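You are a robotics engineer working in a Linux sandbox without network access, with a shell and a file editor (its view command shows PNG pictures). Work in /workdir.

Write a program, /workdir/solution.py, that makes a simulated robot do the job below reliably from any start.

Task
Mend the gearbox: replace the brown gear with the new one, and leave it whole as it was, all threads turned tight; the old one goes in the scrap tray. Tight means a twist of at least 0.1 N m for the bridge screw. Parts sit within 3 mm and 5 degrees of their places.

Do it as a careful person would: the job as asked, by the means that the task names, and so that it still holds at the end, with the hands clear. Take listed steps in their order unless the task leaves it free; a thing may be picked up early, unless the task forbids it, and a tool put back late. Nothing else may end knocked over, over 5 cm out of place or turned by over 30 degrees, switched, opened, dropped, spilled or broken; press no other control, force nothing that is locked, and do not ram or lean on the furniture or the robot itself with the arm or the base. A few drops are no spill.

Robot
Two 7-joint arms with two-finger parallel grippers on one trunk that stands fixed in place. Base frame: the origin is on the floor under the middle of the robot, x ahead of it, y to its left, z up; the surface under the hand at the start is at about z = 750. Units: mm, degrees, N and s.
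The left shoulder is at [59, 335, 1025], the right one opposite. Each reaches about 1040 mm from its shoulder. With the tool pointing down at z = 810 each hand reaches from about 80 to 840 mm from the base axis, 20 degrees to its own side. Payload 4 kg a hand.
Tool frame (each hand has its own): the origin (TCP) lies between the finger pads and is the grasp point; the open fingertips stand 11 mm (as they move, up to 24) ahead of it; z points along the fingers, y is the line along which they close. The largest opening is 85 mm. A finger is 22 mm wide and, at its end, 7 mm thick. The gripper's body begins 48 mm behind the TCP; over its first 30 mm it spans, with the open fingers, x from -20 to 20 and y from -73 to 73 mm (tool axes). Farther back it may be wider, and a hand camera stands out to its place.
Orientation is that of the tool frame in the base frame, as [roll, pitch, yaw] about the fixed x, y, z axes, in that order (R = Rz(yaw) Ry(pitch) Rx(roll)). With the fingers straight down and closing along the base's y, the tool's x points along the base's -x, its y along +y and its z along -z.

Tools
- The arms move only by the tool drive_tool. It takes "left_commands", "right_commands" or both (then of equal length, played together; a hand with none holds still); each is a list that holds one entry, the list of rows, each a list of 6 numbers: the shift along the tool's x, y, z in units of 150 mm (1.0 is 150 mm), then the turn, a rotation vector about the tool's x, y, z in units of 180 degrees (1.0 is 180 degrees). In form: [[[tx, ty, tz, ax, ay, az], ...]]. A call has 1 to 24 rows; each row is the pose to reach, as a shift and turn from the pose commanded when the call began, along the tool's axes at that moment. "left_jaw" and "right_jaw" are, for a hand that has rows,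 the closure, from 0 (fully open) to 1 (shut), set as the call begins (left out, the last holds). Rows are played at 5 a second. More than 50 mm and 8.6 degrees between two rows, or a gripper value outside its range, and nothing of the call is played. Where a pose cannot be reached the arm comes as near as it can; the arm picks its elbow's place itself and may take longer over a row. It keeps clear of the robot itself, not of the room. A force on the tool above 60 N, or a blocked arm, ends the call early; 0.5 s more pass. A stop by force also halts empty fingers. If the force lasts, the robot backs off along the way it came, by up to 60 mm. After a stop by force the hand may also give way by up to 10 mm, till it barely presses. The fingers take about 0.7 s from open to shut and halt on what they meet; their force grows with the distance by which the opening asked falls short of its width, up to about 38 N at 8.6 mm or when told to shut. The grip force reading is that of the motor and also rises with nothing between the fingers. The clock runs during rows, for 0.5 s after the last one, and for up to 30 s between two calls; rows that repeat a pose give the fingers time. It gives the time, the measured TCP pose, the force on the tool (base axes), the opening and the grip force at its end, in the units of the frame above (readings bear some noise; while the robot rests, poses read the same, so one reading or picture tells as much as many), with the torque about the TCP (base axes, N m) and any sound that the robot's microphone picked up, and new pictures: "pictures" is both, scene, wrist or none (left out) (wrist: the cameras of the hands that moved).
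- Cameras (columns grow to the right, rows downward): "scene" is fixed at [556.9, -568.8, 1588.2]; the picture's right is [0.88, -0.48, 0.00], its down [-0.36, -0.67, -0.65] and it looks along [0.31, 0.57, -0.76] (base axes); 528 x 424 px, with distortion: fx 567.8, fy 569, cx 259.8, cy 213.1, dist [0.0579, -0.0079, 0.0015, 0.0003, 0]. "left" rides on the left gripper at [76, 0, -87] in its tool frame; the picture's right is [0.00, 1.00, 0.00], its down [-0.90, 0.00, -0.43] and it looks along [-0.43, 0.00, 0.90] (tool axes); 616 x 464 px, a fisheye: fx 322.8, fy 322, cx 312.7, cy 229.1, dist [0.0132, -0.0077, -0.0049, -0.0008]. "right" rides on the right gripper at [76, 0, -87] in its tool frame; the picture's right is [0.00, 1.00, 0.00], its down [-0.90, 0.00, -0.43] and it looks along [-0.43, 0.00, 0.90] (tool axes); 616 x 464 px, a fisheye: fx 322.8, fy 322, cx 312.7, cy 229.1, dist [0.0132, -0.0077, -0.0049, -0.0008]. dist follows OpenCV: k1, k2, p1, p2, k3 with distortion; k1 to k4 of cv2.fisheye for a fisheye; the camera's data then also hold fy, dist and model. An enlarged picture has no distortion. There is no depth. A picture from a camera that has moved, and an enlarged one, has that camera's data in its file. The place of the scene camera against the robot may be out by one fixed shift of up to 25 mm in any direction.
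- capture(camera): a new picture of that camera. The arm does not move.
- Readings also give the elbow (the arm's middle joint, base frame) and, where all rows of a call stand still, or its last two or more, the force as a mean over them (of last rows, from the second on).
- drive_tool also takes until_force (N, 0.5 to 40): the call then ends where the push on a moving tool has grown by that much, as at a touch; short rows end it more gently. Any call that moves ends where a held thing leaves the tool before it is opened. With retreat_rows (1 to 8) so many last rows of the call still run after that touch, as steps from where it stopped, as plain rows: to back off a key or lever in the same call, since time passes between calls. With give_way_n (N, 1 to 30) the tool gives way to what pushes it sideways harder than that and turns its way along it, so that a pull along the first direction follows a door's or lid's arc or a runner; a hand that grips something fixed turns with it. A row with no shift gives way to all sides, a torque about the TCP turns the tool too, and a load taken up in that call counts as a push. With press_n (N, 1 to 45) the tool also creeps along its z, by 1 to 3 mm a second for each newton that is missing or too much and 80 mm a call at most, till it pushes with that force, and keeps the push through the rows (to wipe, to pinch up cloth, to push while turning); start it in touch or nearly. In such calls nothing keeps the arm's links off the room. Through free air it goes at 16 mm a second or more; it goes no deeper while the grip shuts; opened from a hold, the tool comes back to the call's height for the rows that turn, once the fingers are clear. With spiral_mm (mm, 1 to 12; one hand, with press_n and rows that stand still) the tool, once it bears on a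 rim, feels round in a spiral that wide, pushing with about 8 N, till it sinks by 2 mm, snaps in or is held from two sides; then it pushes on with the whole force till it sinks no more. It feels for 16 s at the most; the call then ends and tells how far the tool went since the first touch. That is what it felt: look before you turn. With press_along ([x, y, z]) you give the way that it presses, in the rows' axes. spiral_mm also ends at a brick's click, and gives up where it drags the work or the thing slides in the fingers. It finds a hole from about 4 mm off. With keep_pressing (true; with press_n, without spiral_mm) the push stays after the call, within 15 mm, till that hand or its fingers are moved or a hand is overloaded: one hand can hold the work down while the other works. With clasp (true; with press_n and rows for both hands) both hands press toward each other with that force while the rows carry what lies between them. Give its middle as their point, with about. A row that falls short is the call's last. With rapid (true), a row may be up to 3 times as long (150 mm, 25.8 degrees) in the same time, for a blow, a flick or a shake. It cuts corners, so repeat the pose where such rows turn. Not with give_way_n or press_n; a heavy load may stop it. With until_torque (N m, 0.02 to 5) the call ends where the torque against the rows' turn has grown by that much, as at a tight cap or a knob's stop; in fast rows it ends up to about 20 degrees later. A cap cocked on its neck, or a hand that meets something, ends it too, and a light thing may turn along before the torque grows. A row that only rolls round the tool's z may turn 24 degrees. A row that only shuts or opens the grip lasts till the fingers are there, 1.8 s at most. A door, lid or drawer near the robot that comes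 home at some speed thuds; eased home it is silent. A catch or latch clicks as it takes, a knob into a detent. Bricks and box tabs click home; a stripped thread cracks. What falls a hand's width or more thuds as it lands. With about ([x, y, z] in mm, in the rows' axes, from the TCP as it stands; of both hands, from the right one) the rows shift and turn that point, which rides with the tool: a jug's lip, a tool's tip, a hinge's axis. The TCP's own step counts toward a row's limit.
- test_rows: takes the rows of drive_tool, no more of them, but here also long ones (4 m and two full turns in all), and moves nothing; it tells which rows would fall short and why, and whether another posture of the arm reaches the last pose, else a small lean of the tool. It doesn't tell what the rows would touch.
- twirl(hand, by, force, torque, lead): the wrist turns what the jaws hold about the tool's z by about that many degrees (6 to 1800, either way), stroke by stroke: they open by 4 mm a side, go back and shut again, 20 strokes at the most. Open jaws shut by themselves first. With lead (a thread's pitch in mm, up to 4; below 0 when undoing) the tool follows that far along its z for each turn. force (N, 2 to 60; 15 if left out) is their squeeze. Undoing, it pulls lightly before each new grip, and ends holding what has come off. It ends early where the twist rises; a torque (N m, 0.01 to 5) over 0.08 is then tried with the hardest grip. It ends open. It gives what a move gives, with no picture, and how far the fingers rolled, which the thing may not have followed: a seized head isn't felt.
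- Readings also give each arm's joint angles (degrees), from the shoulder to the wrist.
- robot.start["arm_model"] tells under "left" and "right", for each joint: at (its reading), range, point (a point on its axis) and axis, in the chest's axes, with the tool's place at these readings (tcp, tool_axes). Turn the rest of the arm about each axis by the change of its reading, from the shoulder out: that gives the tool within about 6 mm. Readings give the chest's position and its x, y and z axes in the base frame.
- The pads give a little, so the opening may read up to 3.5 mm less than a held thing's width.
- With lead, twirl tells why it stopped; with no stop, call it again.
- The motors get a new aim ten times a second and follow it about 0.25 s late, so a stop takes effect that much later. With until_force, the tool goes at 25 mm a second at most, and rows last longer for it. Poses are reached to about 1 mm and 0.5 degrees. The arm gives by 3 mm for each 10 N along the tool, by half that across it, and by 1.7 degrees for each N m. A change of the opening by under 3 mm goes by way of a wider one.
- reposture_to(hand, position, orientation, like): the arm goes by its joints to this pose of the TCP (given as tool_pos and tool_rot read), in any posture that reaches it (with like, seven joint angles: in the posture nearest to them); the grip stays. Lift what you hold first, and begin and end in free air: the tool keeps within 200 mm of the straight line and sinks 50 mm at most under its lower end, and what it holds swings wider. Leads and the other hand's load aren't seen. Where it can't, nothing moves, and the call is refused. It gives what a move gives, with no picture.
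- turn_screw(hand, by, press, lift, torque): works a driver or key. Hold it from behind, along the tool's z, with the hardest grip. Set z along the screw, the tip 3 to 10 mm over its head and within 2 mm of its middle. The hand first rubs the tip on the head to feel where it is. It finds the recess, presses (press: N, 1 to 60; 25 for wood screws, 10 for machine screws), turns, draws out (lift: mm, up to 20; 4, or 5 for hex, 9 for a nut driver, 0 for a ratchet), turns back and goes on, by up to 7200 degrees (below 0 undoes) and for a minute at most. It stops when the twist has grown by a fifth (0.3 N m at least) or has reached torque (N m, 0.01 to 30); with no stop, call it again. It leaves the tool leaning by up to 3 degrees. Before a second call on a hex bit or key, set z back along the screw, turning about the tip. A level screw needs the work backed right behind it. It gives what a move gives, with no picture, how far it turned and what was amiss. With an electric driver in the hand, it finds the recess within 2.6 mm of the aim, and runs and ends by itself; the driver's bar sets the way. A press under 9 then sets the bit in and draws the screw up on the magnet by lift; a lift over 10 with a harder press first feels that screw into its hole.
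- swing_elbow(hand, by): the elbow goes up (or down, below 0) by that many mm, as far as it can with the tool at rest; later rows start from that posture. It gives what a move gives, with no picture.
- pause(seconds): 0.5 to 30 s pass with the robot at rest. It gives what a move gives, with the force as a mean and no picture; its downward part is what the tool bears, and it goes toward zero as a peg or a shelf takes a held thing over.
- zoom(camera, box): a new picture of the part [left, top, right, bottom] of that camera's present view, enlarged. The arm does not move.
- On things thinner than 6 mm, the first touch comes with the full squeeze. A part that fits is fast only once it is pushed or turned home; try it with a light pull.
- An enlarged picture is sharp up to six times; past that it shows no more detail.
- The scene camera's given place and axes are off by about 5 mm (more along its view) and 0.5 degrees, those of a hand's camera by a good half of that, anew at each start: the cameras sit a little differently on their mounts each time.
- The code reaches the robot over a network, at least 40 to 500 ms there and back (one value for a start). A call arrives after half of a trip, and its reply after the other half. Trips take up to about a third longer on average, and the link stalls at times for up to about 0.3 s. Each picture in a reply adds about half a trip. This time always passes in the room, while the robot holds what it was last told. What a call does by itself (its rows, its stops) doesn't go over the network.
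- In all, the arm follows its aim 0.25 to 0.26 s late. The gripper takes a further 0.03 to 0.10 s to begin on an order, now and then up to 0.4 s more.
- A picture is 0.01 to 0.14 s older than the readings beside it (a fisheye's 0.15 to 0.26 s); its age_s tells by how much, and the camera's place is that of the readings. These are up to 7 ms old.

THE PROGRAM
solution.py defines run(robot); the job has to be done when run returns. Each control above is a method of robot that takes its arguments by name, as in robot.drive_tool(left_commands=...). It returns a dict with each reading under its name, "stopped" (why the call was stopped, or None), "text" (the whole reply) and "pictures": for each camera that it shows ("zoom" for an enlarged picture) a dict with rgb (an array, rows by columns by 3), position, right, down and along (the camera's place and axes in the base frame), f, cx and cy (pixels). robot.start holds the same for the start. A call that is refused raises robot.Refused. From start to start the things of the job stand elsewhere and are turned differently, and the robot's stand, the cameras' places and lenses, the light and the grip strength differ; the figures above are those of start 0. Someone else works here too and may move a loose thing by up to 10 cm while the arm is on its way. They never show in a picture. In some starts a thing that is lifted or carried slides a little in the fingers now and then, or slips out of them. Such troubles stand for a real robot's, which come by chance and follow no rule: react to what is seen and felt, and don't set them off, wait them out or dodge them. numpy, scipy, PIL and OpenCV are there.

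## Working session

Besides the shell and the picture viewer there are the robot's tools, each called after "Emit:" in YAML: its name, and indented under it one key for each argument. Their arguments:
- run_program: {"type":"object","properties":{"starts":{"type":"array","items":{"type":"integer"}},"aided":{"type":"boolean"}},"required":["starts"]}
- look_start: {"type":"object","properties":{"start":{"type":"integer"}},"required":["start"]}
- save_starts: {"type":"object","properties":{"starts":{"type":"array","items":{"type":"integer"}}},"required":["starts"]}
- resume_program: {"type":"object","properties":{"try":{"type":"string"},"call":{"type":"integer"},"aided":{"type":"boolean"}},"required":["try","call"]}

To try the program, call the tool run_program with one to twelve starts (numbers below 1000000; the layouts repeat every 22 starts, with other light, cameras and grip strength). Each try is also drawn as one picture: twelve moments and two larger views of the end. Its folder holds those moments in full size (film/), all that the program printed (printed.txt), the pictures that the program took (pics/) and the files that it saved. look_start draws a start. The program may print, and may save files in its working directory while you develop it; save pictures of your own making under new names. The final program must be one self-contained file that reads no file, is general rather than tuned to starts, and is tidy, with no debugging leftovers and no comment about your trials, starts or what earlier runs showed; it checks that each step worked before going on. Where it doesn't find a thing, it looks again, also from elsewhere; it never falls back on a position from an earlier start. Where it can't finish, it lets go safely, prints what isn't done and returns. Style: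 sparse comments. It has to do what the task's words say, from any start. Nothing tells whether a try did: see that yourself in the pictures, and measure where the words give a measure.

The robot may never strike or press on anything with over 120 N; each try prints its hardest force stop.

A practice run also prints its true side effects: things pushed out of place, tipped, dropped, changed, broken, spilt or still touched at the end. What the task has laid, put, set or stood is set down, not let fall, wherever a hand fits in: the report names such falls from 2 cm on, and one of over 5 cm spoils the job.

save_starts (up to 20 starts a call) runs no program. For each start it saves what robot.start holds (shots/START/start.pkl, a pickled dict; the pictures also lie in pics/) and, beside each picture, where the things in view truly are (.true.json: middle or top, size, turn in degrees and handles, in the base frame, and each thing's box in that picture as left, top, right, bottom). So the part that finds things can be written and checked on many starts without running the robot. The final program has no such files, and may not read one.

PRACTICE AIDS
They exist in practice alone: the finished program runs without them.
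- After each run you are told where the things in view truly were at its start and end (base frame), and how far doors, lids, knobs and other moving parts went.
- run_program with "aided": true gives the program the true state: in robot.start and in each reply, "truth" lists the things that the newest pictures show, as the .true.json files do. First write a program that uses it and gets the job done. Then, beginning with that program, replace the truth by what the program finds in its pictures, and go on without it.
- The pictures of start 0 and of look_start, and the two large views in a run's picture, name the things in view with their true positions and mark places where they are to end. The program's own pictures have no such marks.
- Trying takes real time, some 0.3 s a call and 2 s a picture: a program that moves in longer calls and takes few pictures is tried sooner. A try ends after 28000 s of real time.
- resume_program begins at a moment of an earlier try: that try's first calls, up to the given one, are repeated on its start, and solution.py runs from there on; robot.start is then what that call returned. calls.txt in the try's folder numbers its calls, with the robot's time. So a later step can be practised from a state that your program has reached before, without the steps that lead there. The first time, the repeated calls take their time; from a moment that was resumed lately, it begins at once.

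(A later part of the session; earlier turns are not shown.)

```bash
cd /workdir && cat build.sh devhook.py && cat src/a_geom.py src/b_arm.py
```

```text
#!/bin/bash
# build.sh [extra files]: the sources, then the extras
cd /workdir
python - "$@" <<'P'
import sys,glob
s='\n\n'.join(open(f).read() for f in sorted(glob.glob('src/*.py')))
for f in sys.argv[1:]: s+='\n\n'+open(f).read()
open('solution.py','w').write(s)
P
python -c "import ast;ast.parse(open('/workdir/solution.py').read())"


import pickle as _pk, time as _tm
np.set_printoptions(precision=2, suppress=True, linewidth=220)
_STD = ('time_s', 'left_', 'right_', 'chest', 'right joints allow', 'left joints allow')
_LOG = []
_OUT = open('log.txt', 'w')
def note(*a): print(*a, file=_OUT, flush=True)
class Spy:
    def __init__(s, robot):
        s.r = robot; s.start = robot.start; s.Refused = robot.Refused; s.n = 0; s.last = robot.start; s.truth = {}
        s.keep(robot.start)
    def keep(s, r):
        for t in r.get('truth') or []: s.truth[t['name']] = t
    def __getattr__(s, k):
        def call(**a):
            r = getattr(s.r, k)(**a); s.n += 1; s.keep(r)
            if 'time_s' in r: s.last = r
            s.fresh = r
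            return r
        return call
_play, _view = Arm.play, Arm.view
def play(s, rows, gap=None, **k):
    ok = _play(s, rows, gap, **k); r = s.robot.last
    ex = [l[:160] for l in r['text'].split('\n') if not l.startswith(_STD)]
    note(f" #{s.robot.n} {r['time_s']:.1f} {s.name[0]} n{len(rows)}", s.tool.p.round(1), 'e', s.tool.p - s.aim.p, rotvec(s.tool.R @ s.aim.R.T).round(1), 'F', s.force, 'T', s.torque,
          'gap', s.gap, r[s.name + '_grip_force'], 'q', np.round(r[s.name + '_joint angles'][4:]).astype(int), k or '', ex or '')
    return ok
def view(s, picture):
    v = _view(s, picture)
    if picture is not s.lens:
        note(f" #{s.robot.n} picture {len(_LOG)} {s.name}")
        v.index = len(_LOG)
        _LOG.append(dict(pic=picture, p=s.tool.p, R=s.tool.R, hand=s.name, gap=s.gap, truth=s.robot.fresh.get('truth'), tag='', mount=s.mount.copy()))
        _pk.dump(_LOG[-1], open(f'pic{v.index:03d}.pkl', 'wb'))
    return v
Arm.play, Arm.view = play, view
def show(p): return f"{p.p} yaw {p.yaw:.2f} tilt {swing(p.R[:,2])[:2]}"
def _trace(name, fmt):
    f = globals()[name]
    def g(*a, **k):
        r = f(*a, **k); note('   ', name, fmt(a, r)); return r
    globals()[name] = g
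_fit = fit
def fit(views, shape, pose, *a, **k):
    r = _fit(views, shape, pose, *a, **k)
    for n in ('BRIDGE', 'FRAME', 'GEARBOX'):
        if shape is globals()[n]: note('    fit', n, show(r[0]), 'moved', r[0].p - pose.p, round(r[1], 2), '' if r[2] is None else r[2], 'in tool', (views[0].tool.inv() @ r[0]).p)
    return r
_trace('locate_gear', lambda a, r: f"{a[1].name} {show(r[0])} {r[1]:.2f} in tool {(a[0][0].tool.inv() @ r[0]).p}")
_trace('gear_candidates', lambda a, r: r)
_trace('find_rests', lambda a, r: r)
_NAMES = {'NEW': NEW, 'OLD': OLD, 'BLUE': BLUE, 'BRIDGE': BRIDGE}
def _state(job):
    n = {v: k for k, v in _NAMES.items()}; P = lambda p: None if p is None else (p.p.tolist(), p.R.tolist())
    return dict(box=P(job.box), places={n[k]: P(v) for k, v in job.places.items()}, mounted=[n[g] for g in job.mounted], arm=job.arm.name,
                arms={a.name: (P(a.box), a.mount.tolist(), P(a.aim), {k: np.asarray(v).tolist() for k, v in a.lens.items() if k != 'rgb'}, P(a.camera), a.shoulder.tolist()) for a in (job.left, job.right)})
_steps = Job.steps
RESUME = None
def steps(job):
    out = []
    for i, (name, f) in enumerate(_steps(job)):
        def g(i=i, name=name, f=f):
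            r = job.left.robot
            note(f'STEP {i} {name} after call {r.n}'); open(f'state{i}.txt', 'w').write(repr((i, r.n, _state(job))))
            t = r.last['time_s']; f(); print(f"{i}: {r.last['time_s'] - t:.0f}s", end='; ')
        out.append((name, g))
    if RESUME:
        i, n, s = RESUME; P = lambda p: None if p is None else Pose(*p)
        job.box = P(s['box']); job.places = {_NAMES[k]: P(v) for k, v in s['places'].items()}; job.mounted = [_NAMES[k] for k in s['mounted']]; job.arm = getattr(job, s['arm'])
        for a in (job.left, job.right):
            b, m, aim, lens, cam, sh = s['arms'][a.name]; a.box = P(b); a.mount[:] = m; a.aim = P(aim); a.camera = P(cam); a.shoulder = np.array(sh)
        job.left.robot.n = n; out = out[i:]
    return out
Job.steps = steps
_run = run
def run(robot):
    spy = Spy(robot)
    if RESUME:
        spy.start = dict(robot.start); arms = RESUME[2]['arms']
        spy.start['pictures'] = {k: dict(v[3], rgb=np.zeros((464, 616, 3), np.uint8)) for k, v in arms.items()}
        spy.start['arm_model'] = {k: {'point': np.zeros((7, 3))} for k in arms}
    _run(spy)
import cv2
import numpy as np
from scipy.spatial.transform import Rotation

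UP = np.array([0.0, 0.0, 1.0])
WRIST = 309.5  # from the TCP back to the wrist
REACH = 727.0  # from the shoulder to the wrist
TABLE = 750.0
CLEAR = 910.0  # TCP height at which a held part passes over the gearbox


def turn(rotvec):
    return Rotation.from_rotvec(rotvec, degrees=True).as_matrix()


def rotvec(R):
    return Rotation.from_matrix(R).as_rotvec(degrees=True)


def unit(v):
    return np.asarray(v, float) / max(np.linalg.norm(v), 1e-9)


def wrap(angle, period=360.0):
    return (angle + period / 2) % period - period / 2


def bearing(v):
    return float(np.degrees(np.arctan2(v[1], v[0])))


def swing(axis):
    """The shortest turn, as a rotation vector, that takes UP to axis."""
    across = np.cross(UP, axis)
    return unit(across) * np.degrees(np.arctan2(np.linalg.norm(across), axis[2]))


class Pose:
    def __init__(self, p=(0, 0, 0), R=np.eye(3)):
        self.p, self.R = np.array(p, float), np.array(R, float)

    @staticmethod
    def level(p, yaw):
        return Pose(p, turn(UP * yaw))

    def __matmul__(self, other):
        return Pose(self.at(other.p), self.R @ other.R)

    def at(self, points):
        return np.asarray(points, float) @ self.R.T + self.p

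    def inv(self):
        return Pose(-self.R.T @ self.p, self.R.T)

    def moved(self, shift, by=(0, 0, 0)):
        """Shifted, and turned about its own origin, both in base axes."""
        return Pose(self.p + shift, turn(by) @ self.R)

    @property
    def tilt(self):
        return float(np.linalg.norm(swing(self.R[:, 2])))

    @property
    def yaw(self):
        return bearing(turn(-swing(self.R[:, 2])) @ self.R[:, 0])
class Mishap(Exception):
    """A step went wrong in a way that another try may mend."""


def attitude(heading, lean=0.0, towards=None):
    """Fingers down, the camera on the side of heading, the fingertips leant that way (or towards another bearing)."""
    leaning = turn(UP * (heading if towards is None else towards)) @ [0, -lean, 0]
    return turn(leaning) @ turn(UP * heading) @ np.diag([1.0, -1.0, -1.0])


def heading_of(R):
    return bearing(turn(-swing(-R[:, 2])) @ R[:, 0])


class Arm:
    """One arm. Rows count from the commanded pose, which is not reported, so aim keeps track of it."""

    def __init__(self, robot, name):
        self.robot, self.name, self.side = robot, name, 1 if name == "left" else -1
        start = robot.start
        self.read(start)
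        self.aim, self.doubt = self.tool, 0.1
        self.box = None  # the gearbox's pose by this arm's own readings
        self.load = None  # the part in the fingers
        self.lens = start["pictures"][name]
        self.mount = np.zeros(6)
        self.camera = self.tool.inv() @ View.pose_of(self.lens)
        joints = np.array(start["arm_model"][name]["point"])
        self.shoulder = np.array(start["chest position"]) + [joints[0, 0], joints[0, 1], joints[1, 2]]

    def read(self, reply):
        def value(key):
            return np.array(reply[f"{self.name}_{key}"], float)

        self.tool = Pose(value("tool_pos"), Rotation.from_euler("xyz", value("tool_rot"), degrees=True).as_matrix())
        self.force, self.torque = value("ft_force"), value("ft_torque")
        self.gap, self.wrist = float(value("finger_gap")), value("joint angles")[6]
        self.stopped = reply["stopped"]

    def stretch(self, pose):
        return float(np.linalg.norm(pose.at([0, 0, -WRIST]) - self.shoulder))

    def reaches(self, pose):
        return self.stretch(pose) < REACH

    def within_reach(self, pose):
        inward = unit((self.shoulder - pose.at([0, 0, -WRIST])) * [1, 1, 0])
        return pose.moved(1.1 * max(self.stretch(pose) - REACH, 0) * inward)

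    def outward(self, point):
        return bearing(point - self.shoulder)

    def play(self, rows, gap=None, **options):
        """Rows of shift (mm) and turn (degrees) in the tool's axes; tells whether they were played to the end."""
        rows = np.array(rows, float)
        order = {f"{self.name}_commands": [(rows / [150, 150, 150, 180, 180, 180]).tolist()]}
        if gap is not None:
            order[f"{self.name}_jaw"] = float(np.clip(1 - gap / 85, 0, 1))
        reply = self.robot.drive_tool(**order, **options)
        self.read(reply)
        short = bool(self.stopped) or "out of reach" in reply["text"]
        if short:
            path = np.vstack([np.zeros(6), rows])
            path = np.concatenate([np.linspace(a, b, 40) for a, b in zip(path, path[1:])])
            got = self.aim.inv() @ self.tool
            askew = (Rotation.from_rotvec(path[:, 3:], degrees=True).inv() * Rotation.from_matrix(got.R)).magnitude()
            rows = path[[np.argmin(((path[:, :3] - got.p) ** 2).sum(1) + (60 * askew) ** 2)]]
            self.doubt += 0.5
        self.aim = self.aim @ Pose(rows[-1, :3], turn(rows[-1, 3:]))
        off, askew = self.tool.p - self.aim.p, rotvec(self.tool.R @ self.aim.R.T)
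        if "press_n" in options or np.linalg.norm(self.force) < 3 and max(np.linalg.norm(off) / 4, np.linalg.norm(askew) / 2) > 1:
            self.aim, self.doubt = self.tool, 0.5
        elif not short and np.linalg.norm(self.force) < 2.5 and np.linalg.norm(rows[-1, :3]) > 8:
            gain = self.doubt / (self.doubt + 0.5)
            self.aim, self.doubt = self.aim.moved(gain * off, gain * askew), (1 - gain) * self.doubt + 0.02
        if self.load is not None and gap is None and self.gap < self.load.width - 6:
            part, self.load = self.load, None
            raise Mishap(f"the {part.name} slipped out of the fingers")
        if self.stopped and "until_force" not in options and "until_torque" not in options:
            raise Mishap(self.stopped)
        return not short

    def go(self, pose, gap=None, step=45.0, rest=0, **options):
        """Along a straight line, rolling the way that the wrist allows; rest is a number of still rows at the end."""
        first, last = (np.r_[p.p, swing(-p.R[:, 2])[:2], heading_of(p.R)] for p in (self.aim, pose))
        roll = wrap(last[5] - first[5])
        last[5] = first[5] + min((roll, roll - 360, roll + 360), key=lambda r: max(abs(self.wrist - self.side * r), 175))
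        count = int(max(1, np.ceil(np.linalg.norm((last - first)[:3]) / step), np.ceil(np.linalg.norm((last - first)[3:]) / 7.5)))
        way = [Pose(w[:3], turn([w[3], w[4], 0]) @ attitude(w[5])) for w in np.linspace(first, last, count + 1)[1:]]
        way += way[-1:] * rest
        for i in range(0, len(way), 22):
            rows = [self.aim.inv() @ p for p in way[i:i + 22]]
            if not self.play([np.r_[r.p, rotvec(r.R)] for r in rows], gap, **options):
                return False
        return True

    def shift(self, by, **options):
        return self.go(self.aim.moved(by), **options)

    def jaw(self, gap):
        self.play(np.zeros((1, 6)), gap)

    def roll(self, angle, sink=0.0, gap=None, per_row=24.0, rest=0, **options):
        """About the tool's z and along it, once the fingers have had time to take their new opening."""
        share = np.linspace(0, 1, int(np.ceil(abs(angle) / per_row)) + 1)[1:]
        share = np.r_[np.zeros(0 if gap is None else 3), share, np.ones(rest)]
        return self.play(np.outer(share, [0, 0, sink, 0, 0, angle]), gap, **options)

    def settle(self, pose):
        """Go there, and wait a little if the arm still stands beside it."""
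        self.go(pose, rest=2)
        for _ in range(3):
            if np.linalg.norm((self.tool.p - pose.p)[:2]) > 0.7:
                self.go(pose, rest=1)

    def travel(self, pose, gap=None, rest=0):
        """Up, across above the work, and down."""
        if np.linalg.norm((pose.p - self.aim.p)[:2]) > 15 or np.linalg.norm(rotvec(pose.R @ self.aim.R.T)) > 10:
            if self.aim.p[2] < CLEAR - 3:
                self.go(self.within_reach(self.aim.moved(UP * (CLEAR - self.aim.p[2]))))
            if pose.p[2] < CLEAR - 3:
                self.go(self.within_reach(pose.moved(UP * (CLEAR - pose.p[2]))), gap)
        return self.go(pose, gap, rest=rest)

    def close_on(self, part):
        self.play(np.zeros((3, 6)), 0)
        if abs(self.gap - part.width) > 2.5:
            self.jaw(part.width + 12)
            raise Mishap(f"the fingers missed the {part.name}")
        self.load = part

    def release(self):
        width, self.load = self.gap, None
        self.play(np.zeros((2, 6)), width + 9)

    def park(self):
        home = Pose((430, 330 * self.side, 1000), attitude(-25 * self.side, 10))
        if np.linalg.norm(home.p - self.aim.p) > 10:
            self.travel(home)

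    def viewpoint(self, point, distance, heading=0.0, lean=25.0, towards=None):
        """The pose that shows a point just beyond the fingertips, leant further where the reach asks for it."""
        sight = self.camera.at(distance * unit([0, -0.12, 1]))
        away = turn(UP * self.outward(point)) @ [0, -1, 0]
        for more in range(0, 60, 3):
            R = turn(away * more) @ attitude(heading, lean, towards)
            pose = Pose(point - R @ sight, R)
            if self.reaches(pose):
                break
        return pose

    def view(self, picture):
        return View(picture, self.mount, View.pose_of(picture) @ self.camera.inv(), self.gap)

    def capture(self):
        return self.view(self.robot.capture(camera=self.name)["pictures"][self.name])

    def zoom(self, point, half):
        """An enlarged picture of what lies within half (mm) of a point."""
        wide = self.view(self.lens)
        wide.told = self.tool @ self.camera
        height, width = wide.rgb.shape[:2]
        size = np.clip(self.lens["f"] * np.arctan(half / np.linalg.norm(point - wide.told.p)), 20, height / 2 - 1)
        u = np.clip(wide.project(point), size, [width - size, height - size])
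        box = [int(v) for v in np.r_[u - size, u + size]]
        return self.view(self.robot.zoom(camera=self.name, box=box)["pictures"]["zoom"])

    def look(self, point, half, distance, *stance):
        self.travel(self.viewpoint(point, distance, *stance), 85 if self.load is None else None, rest=2)
        return self.zoom(point, half)
```

```bash
cd /workdir && cat src/c_vision.py src/d_parts.py
```

```text
class View:
    """A picture with its camera; mount is the camera's error (shift, turn) in its own axes."""

    def __init__(self, picture, mount, tool=None, gap=85.0):
        self.data, self.mount, self.tool, self.gap = picture, mount, tool, gap
        self.rgb = cv2.GaussianBlur(np.asarray(picture["rgb"], np.float32), (0, 0), 0.8)
        self.told = self.pose_of(picture)

    @staticmethod
    def pose_of(picture):
        return Pose(picture["position"], np.array([picture["right"], picture["down"], picture["along"]]).T)

    def camera(self, mount=None):
        mount = self.mount if mount is None else mount
        return self.told @ Pose(mount[:3], turn(mount[3:]))

    def project(self, points, mount=None):
        d = self.data
        c = self.camera(mount).inv().at(points)
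        if d.get("model") == "fisheye":
            r = np.hypot(c[..., 0], c[..., 1]) + 1e-9
            t = np.minimum(np.arctan2(r, c[..., 2]), 1.5)
            scale = t * np.polyval(np.r_[np.array(d["dist"])[::-1], 1], t * t) / r
        else:
            scale = 1 / np.maximum(c[..., 2], 1e-3)
            if d.get("model") == "radial":
                r2 = np.minimum((c[..., 0] ** 2 + c[..., 1] ** 2) * scale ** 2, 1.5)
                scale = scale * (1 + d["dist"][0] * r2 + d["dist"][1] * r2 ** 2)
        return c[..., :2] * scale[..., None] * [d["f"], d.get("fy", d["f"])] + [d["cx"], d["cy"]]

    def sample(self, pixels):
        u = pixels.astype(np.float32)
        return cv2.remap(self.rgb, u[..., 0], u[..., 1], cv2.INTER_LINEAR, borderMode=cv2.BORDER_REPLICATE)

    def shows(self, points):
        """Which points lie within the picture and clear of the hand's own fingers."""
        u = self.project(points)
        h, w = self.rgb.shape[:2]
        ok = (u[..., 0] > 4) & (u[..., 0] < w - 5) & (u[..., 1] > 4) & (u[..., 1] < h - 5)
        if self.tool is not None:
            back = self.tool.inv()
            eye, p = back.at(self.camera().p), back.at(points)
            for low, high in hand_boxes(self.gap):
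                a, b = (low - eye) / (p - eye + 1e-9), (high - eye) / (p - eye + 1e-9)
                enter, leave = np.minimum(a, b).max(-1), np.maximum(a, b).min(-1)
                ok &= ~((enter < leave) & (enter < 1) & (leave > 0))
        return ok

    def plan(self, plane, half, step):
        """The picture laid on a plane's x-y square: points, colours and what is really seen."""
        axis = np.arange(-half, half + step / 2, step)
        points = plane.at(np.stack(np.meshgrid(axis, axis, [0.0], indexing="ij"), -1)[:, :, 0])
        return points, self.sample(self.project(points)), self.shows(points)


def tip_reach(gap):
    """How far the fingertips stand ahead of the TCP."""
    return float(np.sqrt(57.15 ** 2 - (gap / 2 - 4.9) ** 2) - 33.0)


def hand_boxes(gap):
    g, end = gap / 2, tip_reach(gap)
    boxes = [((-40, -75, -140), (30, 75, -52))]
    for s in (1, -1):
        for x, y0, y1, z0, z1 in ((12, -0.7, 8.5, -39, 0.7), (9, 5, 15, -39, -3), (15, 1, 27, -70, -30)):
            ys = sorted((s * (g + y0), s * (g + y1)))
            boxes.append(((-x, ys[0], end + z0), (x, ys[1], end + z1)))
    return [(np.array(a, float), np.array(b, float)) for a, b in boxes]


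def hand_points(gap):
    grids = [np.meshgrid(*(np.linspace(a, b, 6) for a, b in zip(low, high))) for low, high in hand_boxes(gap)]
    return np.concatenate([np.stack(g, -1).reshape(-1, 3) for g in grids])


class Rim:
    """Points on a closed level edge of a part, with their outward normals.

    tint weighs the colours so that the inside is the brighter side; without it any step in colour counts.
    Where the wall under the edge faces the camera, the edge is taken depth lower, or left out if depth is None.
    """

    def __init__(self, corners, z, step, tint=None, depth=0.0, hole=False, keep=None):
        a = np.asarray(corners, float)
        side = np.roll(a, -1, 0) - a
        length = np.linalg.norm(side, axis=1)
        ends = np.cumsum(length)
        count = int(round(ends[-1] / step))
        s = (np.arange(count) + 0.5) * ends[-1] / count
        i = np.searchsorted(ends, s)
        along = side[i] / length[i, None]
        self.points = np.c_[a[i] + along * (s - ends[i] + length[i])[:, None], np.full(count, float(z))]
        self.normals = np.c_[along[:, 1], -along[:, 0], np.zeros(count)] * (-1 if hole else 1)
        if keep is not None:
            chosen = keep(self.points)
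            self.points, self.normals = self.points[chosen], self.normals[chosen]
        self.tint, self.depth = tint, depth

    def seen_from(self, eye):
        facing = ((eye - self.points) * self.normals).sum(1) > 0
        if self.depth is None:
            return self.points[~facing], self.normals[~facing]
        return self.points - np.outer(facing * self.depth, UP), self.normals


def circle(radius, x=0.0, y=0.0):
    t = np.linspace(0, 2 * np.pi, 72, endpoint=False)
    return np.c_[x + radius * np.cos(t), y + radius * np.sin(t)]


def rounded(wide, long, radius):
    t = np.radians(np.linspace(0, 90, 9))
    return np.vstack([np.c_[sx * (wide / 2 - radius) + radius * np.cos(t + k * np.pi / 2),
                            sy * (long / 2 - radius) + radius * np.sin(t + k * np.pi / 2)]
                      for k, (sx, sy) in enumerate(((1, 1), (-1, 1), (-1, -1), (1, -1)))])


def cog(teeth, flank, phase=0.0):
    """A gear's outline from (radius, half width) pairs, root to tip."""
    r, w = np.array(flank, float).T
    t = np.arcsin(w / r)
    t = (np.r_[-t, t[::-1]] + np.radians(phase) + 2 * np.pi / teeth * np.arange(teeth)[:, None]).ravel()
    r = np.tile(np.r_[r, r[::-1]], teeth)
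    return np.c_[r * np.cos(t), r * np.sin(t)]


class Shape:
    """Rims, and the upright cylinders (x, y, radius, bottom, top) that may hide them."""

    def __init__(self, rims, cylinders=()):
        self.rims, self.cylinders = list(rims), list(cylinders)

    def hides(self, points, eye):
        out = np.zeros(len(points), bool)
        ray = eye - points
        for x, y, radius, bottom, top in self.cylinders:
            lo, hi = (np.clip((z - points[:, 2]) / ray[:, 2], 0, 1) for z in (bottom, top))
            off = points[:, :2] - [x, y]
            t = np.clip(-(off * ray[:, :2]).sum(1) / ((ray[:, :2] ** 2).sum(1) + 1e-9), lo, hi)
            own = (np.linalg.norm(off, axis=1) < radius) & (points[:, 2] > bottom - 0.1)
            out |= (np.linalg.norm(off + t[:, None] * ray[:, :2], axis=1) < radius) & (points[:, 2] < top - 0.5) & ~own
        return out

    def distance(self, points):
        return min(np.maximum(np.hypot(points[:, 0] - x, points[:, 1] - y) - radius, points[:, 2] - top).min()
                   for x, y, radius, _, top in self.cylinders)


def find_edges(view, shape, pose, reach, mount=None, others=()):
    """For each visible rim point: the point, the normal in the picture (mm per pixel), the edge's pixel, a weight."""
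    camera = view.camera(mount).p
    eye = pose.inv().at(camera)
    found = [(np.zeros((0, 3)), np.zeros((0, 2)), np.zeros((0, 2)), np.zeros(0))]
    for rim in shape.rims:
        local, normals = rim.seen_from(eye)
        ok = view.shows(pose.at(local)) & ~shape.hides(local, eye)
        for other, place in others:
            ok &= ~other.hides((place.inv() @ pose).at(local), place.inv().at(camera))
        if not ok.any():
            continue
        local, normals = local[ok], normals[ok]
        u = view.project(pose.at(local), mount)
        tangent = view.project(pose.at(local + 0.1 * np.cross(UP, normals)), mount) - u
        n = np.c_[tangent[:, 1], -tangent[:, 0]] / (np.linalg.norm(tangent, axis=1)[:, None] + 1e-9)
        n *= np.sign(((view.project(pose.at(local + 0.1 * normals), mount) - u) * n).sum(1))[:, None]
        per_mm = view.data["f"] / np.linalg.norm(local - eye, axis=1).mean()
        span = max(reach * per_mm, 2.0)
        s = np.arange(-np.ceil(span) - 1.5, np.ceil(span) + 2, 0.5)
        profile = view.sample(u[:, None] + s[None, :, None] * n[:, None])
        step, s = profile[:, :-4] - profile[:, 4:], s[2:-2]
        edge = np.linalg.norm(step, axis=2) / 1.7 if rim.tint is None else np.maximum(step @ rim.tint, 0)
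        peak = (edge[:, 1:-1] >= edge[:, :-2]) & (edge[:, 1:-1] > edge[:, 2:])
        merit = peak * np.sqrt(edge[:, 1:-1]) * np.exp(-(s[1:-1] / span) ** 2)
        k, i = merit.argmax(1) + 1, np.arange(len(u))
        a, b, c = edge[i, k - 1], edge[i, k], edge[i, k + 1]
        offset = s[k] + 0.25 * np.clip((a - c) / np.minimum(a - 2 * b + c, -1e-9), -1, 1)
        found.append((local, n / per_mm, u + offset[:, None] * n, (merit.max(1) > 0) * b ** 2 / (b ** 2 + 5.0 ** 2)))
    return tuple(np.concatenate(part) for part in zip(*found))


def fit(views, shape, pose, slack, reaches=(2.5, 1.8, 1.2, 0.8, 0.6, 0.5, 0.4), mount_slack=None, others=()):
    """Draw a part's rims onto the edges in the pictures; gives its pose, the share of rim found, and the mount.

    slack is how far (mm, degrees; base axes) each of the pose's six numbers is likely to be out.
    """
    sigma = np.r_[slack, np.zeros(6) if mount_slack is None else mount_slack].astype(float)
    free = np.flatnonzero(sigma)
    x = np.zeros(12)

    def state(x):
        return pose.moved(x[:3], x[3:6]), x[6:] + views[0].mount if mount_slack is not None else None

    def misfit(x):
        here, mount = state(x)
        return np.concatenate([((v.project(here.at(e[0]), mount) - e[2]) * e[1]).sum(1) for v, e in zip(views, edges)])

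    for reach in reaches:
        edges = [find_edges(v, shape, state(x)[0], reach, state(x)[1], others) for v in views]
        weight = np.concatenate([e[3] for e in edges])
        if len(weight) < 12:
            return pose, 0.0, None
        r = misfit(x)
        J = np.stack([(misfit(x + 0.02 * np.eye(12)[i]) - r) / 0.02 for i in free], 1)
        dx = np.zeros(len(free))
        for _ in range(6):
            w = weight / (1 + ((r + J @ dx) / (0.4 * reach)) ** 2) / max(reach, 0.5) ** 2
            dx = np.linalg.solve(J.T @ (J * w[:, None]) + np.diag(sigma[free] ** -2),
                                 -J.T @ (w * r) - x[free] / sigma[free] ** 2)
        x[free] += dx
    share = float((weight * np.exp(-(misfit(x) / 0.35) ** 2)).mean())
    return state(x)[0], share, state(x)[1]
# The gearbox's own frame: origin in the middle of the bridge's top, y along the bridge towards the motor.
SCREWS = (72.0, -72.0)
MOTOR_SHAFT, MIDDLE_AXLE, OUTPUT_AXLE = 44.0, 4.0, -34.0
PLATE_TOP, AXLE_TOP, BOARD_TOP = -39.0, -1.0, -91.0
PINION_FLANK = ((9.5, 1.3), (11.3, 1.5), (12.3, 1.2), (13.5, 0.55))
WHEEL_FLANK = np.array(((-2.28, 1.87), (-1.0, 1.71), (0.0, 1.36), (1.66, 0.55)))
RED, BRIGHT = np.array([1.0, -1.0, 0.0]), np.array([0.3, 0.3, 0.4])

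BRIDGE = Shape(
    [Rim(rounded(21.9, 162.0, 6.3), -0.1, 2, RED, 5.2)]
    + [Rim(circle(3.2, 0, y), 0, 1, RED, hole=True) for y in (MIDDLE_AXLE, OUTPUT_AXLE)],
    [(0, y, 6.5, 0, 10) for y in SCREWS] + [(0, y, 8.5, 0, 12) for y in (21, 30, 39)]
    + [(0, y, 12.5, -6, 0) for y in range(-70, 71, 5)])
BRIDGE.name, BRIDGE.width = "bridge", 22.0
PLATE = Rim(rounded(71.7, 171.7, 5.0), PLATE_TOP - 0.2, 2, np.array([1.0, 0.0, 0.0]), None)
WHEELS = [(0, MIDDLE_AXLE, 30, -37, -29), (0, OUTPUT_AXLE, 28, -27, -19)]
GEARBOX = Shape(BRIDGE.rims + [PLATE], BRIDGE.cylinders + WHEELS)
FRAME = Shape(
    [PLATE] + [Rim(circle(3.0, 0, y), -6, 1, -RED + BRIGHT, hole=True) for y in SCREWS],
    [(0, y, 6.5, PLATE_TOP, -6) for y in SCREWS] + [(0, MOTOR_SHAFT, 14, PLATE_TOP, -28)]
    + [(0, y, 3.5, PLATE_TOP, AXLE_TOP) for y in (MIDDLE_AXLE, OUTPUT_AXLE)])


def redness(colours):
    return (colours[..., 0] - colours[..., 1]) / (colours[..., 0] + colours[..., 1] + 10)


def blueness(colours):
    return (colours[..., 2] - colours[..., 0]) / (colours[..., 2] + colours[..., 0] + 10)


def paleness(colours):
    return np.log(np.minimum(colours[..., 0], 1.5 * colours[..., 2]) + 10)


def brownness(colours):
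    return -2 * abs(redness(colours) - 0.24) - 0.5 * np.log(colours[..., 0] + 10)


class Gear(Shape):
    """A spur gear of module 2; the origin lies at the foot of its bore, with a tooth on the x axis."""

    def __init__(self, name, teeth, tint, likeness, hub, height, pinion, seat):
        self.name, self.teeth, self.tint, self.height, self.pinion = name, teeth, np.array(tint), height, pinion
        self.radius, self.face, self.likeness = teeth + 1.5, 8.0, likeness
        self.width, self.seat = 26.8 if pinion else 2 * hub, Pose(seat)
        self.wheel = Rim(cog(teeth, WHEEL_FLANK + [teeth, 0]), self.face, 1.2, self.tint, None)
        self.top = [Rim(circle(hub - 0.1), height, 0.6), Rim(circle(3.45), height, 0.5, hole=True)]
        cylinders = [(0, 0, self.radius + 0.5, 0, self.face), (0, 0, hub, self.face, height)]
        if pinion:
            cylinders.append((0, 0, 13.6, self.face, pinion))
        super().__init__([self.wheel] + self.top, cylinders)
        self.plain = Shape(self.rims, cylinders)
        if pinion:
            self.rims.append(Rim(cog(12, PINION_FLANK), pinion, 0.9, None, None))

    def grip(self, heading, lean):
        """The tool's pose in the gear's frame, with the fingertips' low corner just above the wheel."""
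        R, back = attitude(heading, lean), lean / 8
        height = self.face + 1.5 + (11 - back) * np.sin(np.radians(lean))
        return Pose(UP * height - R @ [-back, 0, tip_reach(self.width)], R)


NEW = Gear("new gear", 28, BRIGHT, paleness, 7.0, 30.0, 20.0, (0, MIDDLE_AXLE, -37))
OLD = Gear("brown gear", 28, RED, brownness, 7.0, 30.0, 20.0, (0, MIDDLE_AXLE, -37))
BLUE = Gear("blue gear", 26, (-1.0, 0.0, 1.0), blueness, 10.0, 20.0, None, (0, OUTPUT_AXLE, -27))


def tooth_rings(view, plane, half, teeth, tint):
    """How much each point of a plane looks like the middle of a ring of teeth; the angle is teeth times their phase."""
    points, colours, seen = view.plan(plane, half + teeth + 2, 1.0)
    image = (colours @ tint).astype(np.float32)
    image = np.clip(image - cv2.GaussianBlur(image, (0, 0), 2.0), -20, 20) * seen
    axis = np.arange(-teeth - 2, teeth + 3)
    z = axis[:, None] + 1j * axis
    ring = np.clip(2 - abs(abs(z) - teeth + 0.4), 0, 1)
    wave = ring * np.exp(1j * teeth * np.angle(z))

    def over(picture, kernel):
        return cv2.filter2D(picture, -1, kernel.astype(np.float32))[teeth + 2:-teeth - 2, teeth + 2:-teeth - 2]

    answer = over(image, wave.real) + 1j * over(image, wave.imag)
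    return points[teeth + 2:-teeth - 2, teeth + 2:-teeth - 2], answer / np.sqrt(over(image ** 2 + 4, ring) * ring.sum())


def best_ring(view, plane, half, teeth, tint):
    points, score = tooth_rings(view, plane, half, teeth, tint)
    i = np.unravel_index(abs(score).argmax(), score.shape)
    return abs(score[i]), Pose(points[i], plane.R @ turn(UP * np.degrees(np.angle(score[i])) / teeth))


def tilts(most, step=7.0):
    """Turns that spread an axis evenly over a cone."""
    return [np.zeros(3)] + [k * step * np.array([np.cos(t), np.sin(t), 0]) for k in range(1, int(most / step) + 1)
                            for t in np.arange(6 * k) * np.pi / (3 * k)]


def locate_gear(views, gear, guess, half=6.0, most=0.0, slack=(3, 3, 3, 4, 4, 4), others=()):
    """A gear's pose and the share of its rims found, from a guess up to half (mm) and most (degrees) off."""
    face = Pose(UP * gear.face)
    starts = [best_ring(views[0], (guess @ face).moved(0, by), half, gear.teeth, gear.tint) for by in tilts(most)]
    top = max(score for score, _ in starts)
    fits = [fit(views, gear.plain, ring @ face.inv(), slack, (2.0, 1.4, 1.0, 0.6), others=others)[:2]
            for score, ring in starts if score > 0.6 * top]
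    pose, share = max(fits, key=lambda f: f[1], default=(guess, 0.0))
    if gear.pinion:
        phase = (pose.inv() @ best_ring(views[0], pose @ Pose(UP * gear.pinion), 0, 12, BRIGHT)[1]).yaw
        pose = pose @ Pose.level((0, 0, 0), min(np.arange(-3, 4) * 360 / 28, key=lambda a: abs(wrap(a - phase, 30))))
    return fit(views, gear, pose, slack, (0.8, 0.6, 0.5, 0.4), others=others)[:2]


def red_oblongs(view, plane, half):
    """Red patches on a plane as (pose with y along the patch, width, length)."""
    points, colours, seen = view.plan(plane, half, 1.0)
    mask = cv2.morphologyEx(((redness(colours) > 0.42) & seen).astype(np.uint8), cv2.MORPH_OPEN, np.ones((3, 3)))
    count, labels = cv2.connectedComponents(mask)
    found = []
    for label in range(1, count):
        middle, size, angle = cv2.minAreaRect(points[labels == label][:, :2].astype(np.float32))
        if max(size) > 60:
            found.append((Pose.level((*middle, plane.p[2]), angle + 90 * (size[0] > size[1])), *sorted(size)))
    return found


def bare_board(view, plane, half):
    """A plane's points, which of them show the blue-green board, and which are seen at all."""
    points, colours, seen = view.plan(plane, half, 1.0)
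    hue = blueness(colours)
    bare = abs(hue - np.percentile(hue[seen], 80)) < 0.11
    return points, cv2.morphologyEx(bare.astype(np.uint8), cv2.MORPH_CLOSE, np.ones((5, 5))) > 0, seen


def find_rests(view, plane, half):
    """The middle between the two bars that the bridge is laid on."""
    points, bare, seen = bare_board(view, plane, half)
    x, y = np.abs(np.mgrid[-23:24, -61:62])
    bars = (x <= 15) & (abs(y - 50) <= 3)
    around = (x <= 23) & (abs(y - 50) <= 11) & ~((x <= 18) & (abs(y - 50) <= 6))
    match = np.minimum(*(cv2.filter2D((where & seen).astype(np.float32), -1, (kernel / kernel.sum()).astype(np.float32),
                                      borderType=cv2.BORDER_CONSTANT) for where, kernel in ((~bare, bars), (bare, around))))
    return points[match > match.max() - 0.03].mean(0) if match.max() > 0.65 else None


def gear_candidates(view, plane, half, gear):
    """Where a gear may lie, the likeliest place first."""
    points, rings = tooth_rings(view, plane, half, gear.teeth, gear.tint)
    _, colours, seen = view.plan(plane, half, 1.0)
    likeness = gear.likeness(colours).astype(np.float32)
    r = np.hypot(*np.mgrid[-40:41, -40:41])
    inner, outer = ((abs(r - at) < 3).astype(np.float32) for at in (gear.teeth - 7, gear.teeth + 7))
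    inside, outside = (cv2.filter2D(likeness, -1, k / k.sum()) for k in (inner, outer))
    spread = np.sqrt(np.maximum(cv2.filter2D(likeness ** 2, -1, inner / inner.sum()) - inside ** 2, 0))
    score = (np.clip(inside - outside - spread, -0.3, 0.4) + cv2.dilate(abs(rings), np.ones((3, 3)))) * seen
    places = []
    while len(places) < 3 and score.max() > 0.33:
        places.append(points[np.unravel_index(score.argmax(), score.shape)])
        score[np.linalg.norm(points - places[-1], axis=2) < 30] = 0
    return places
```

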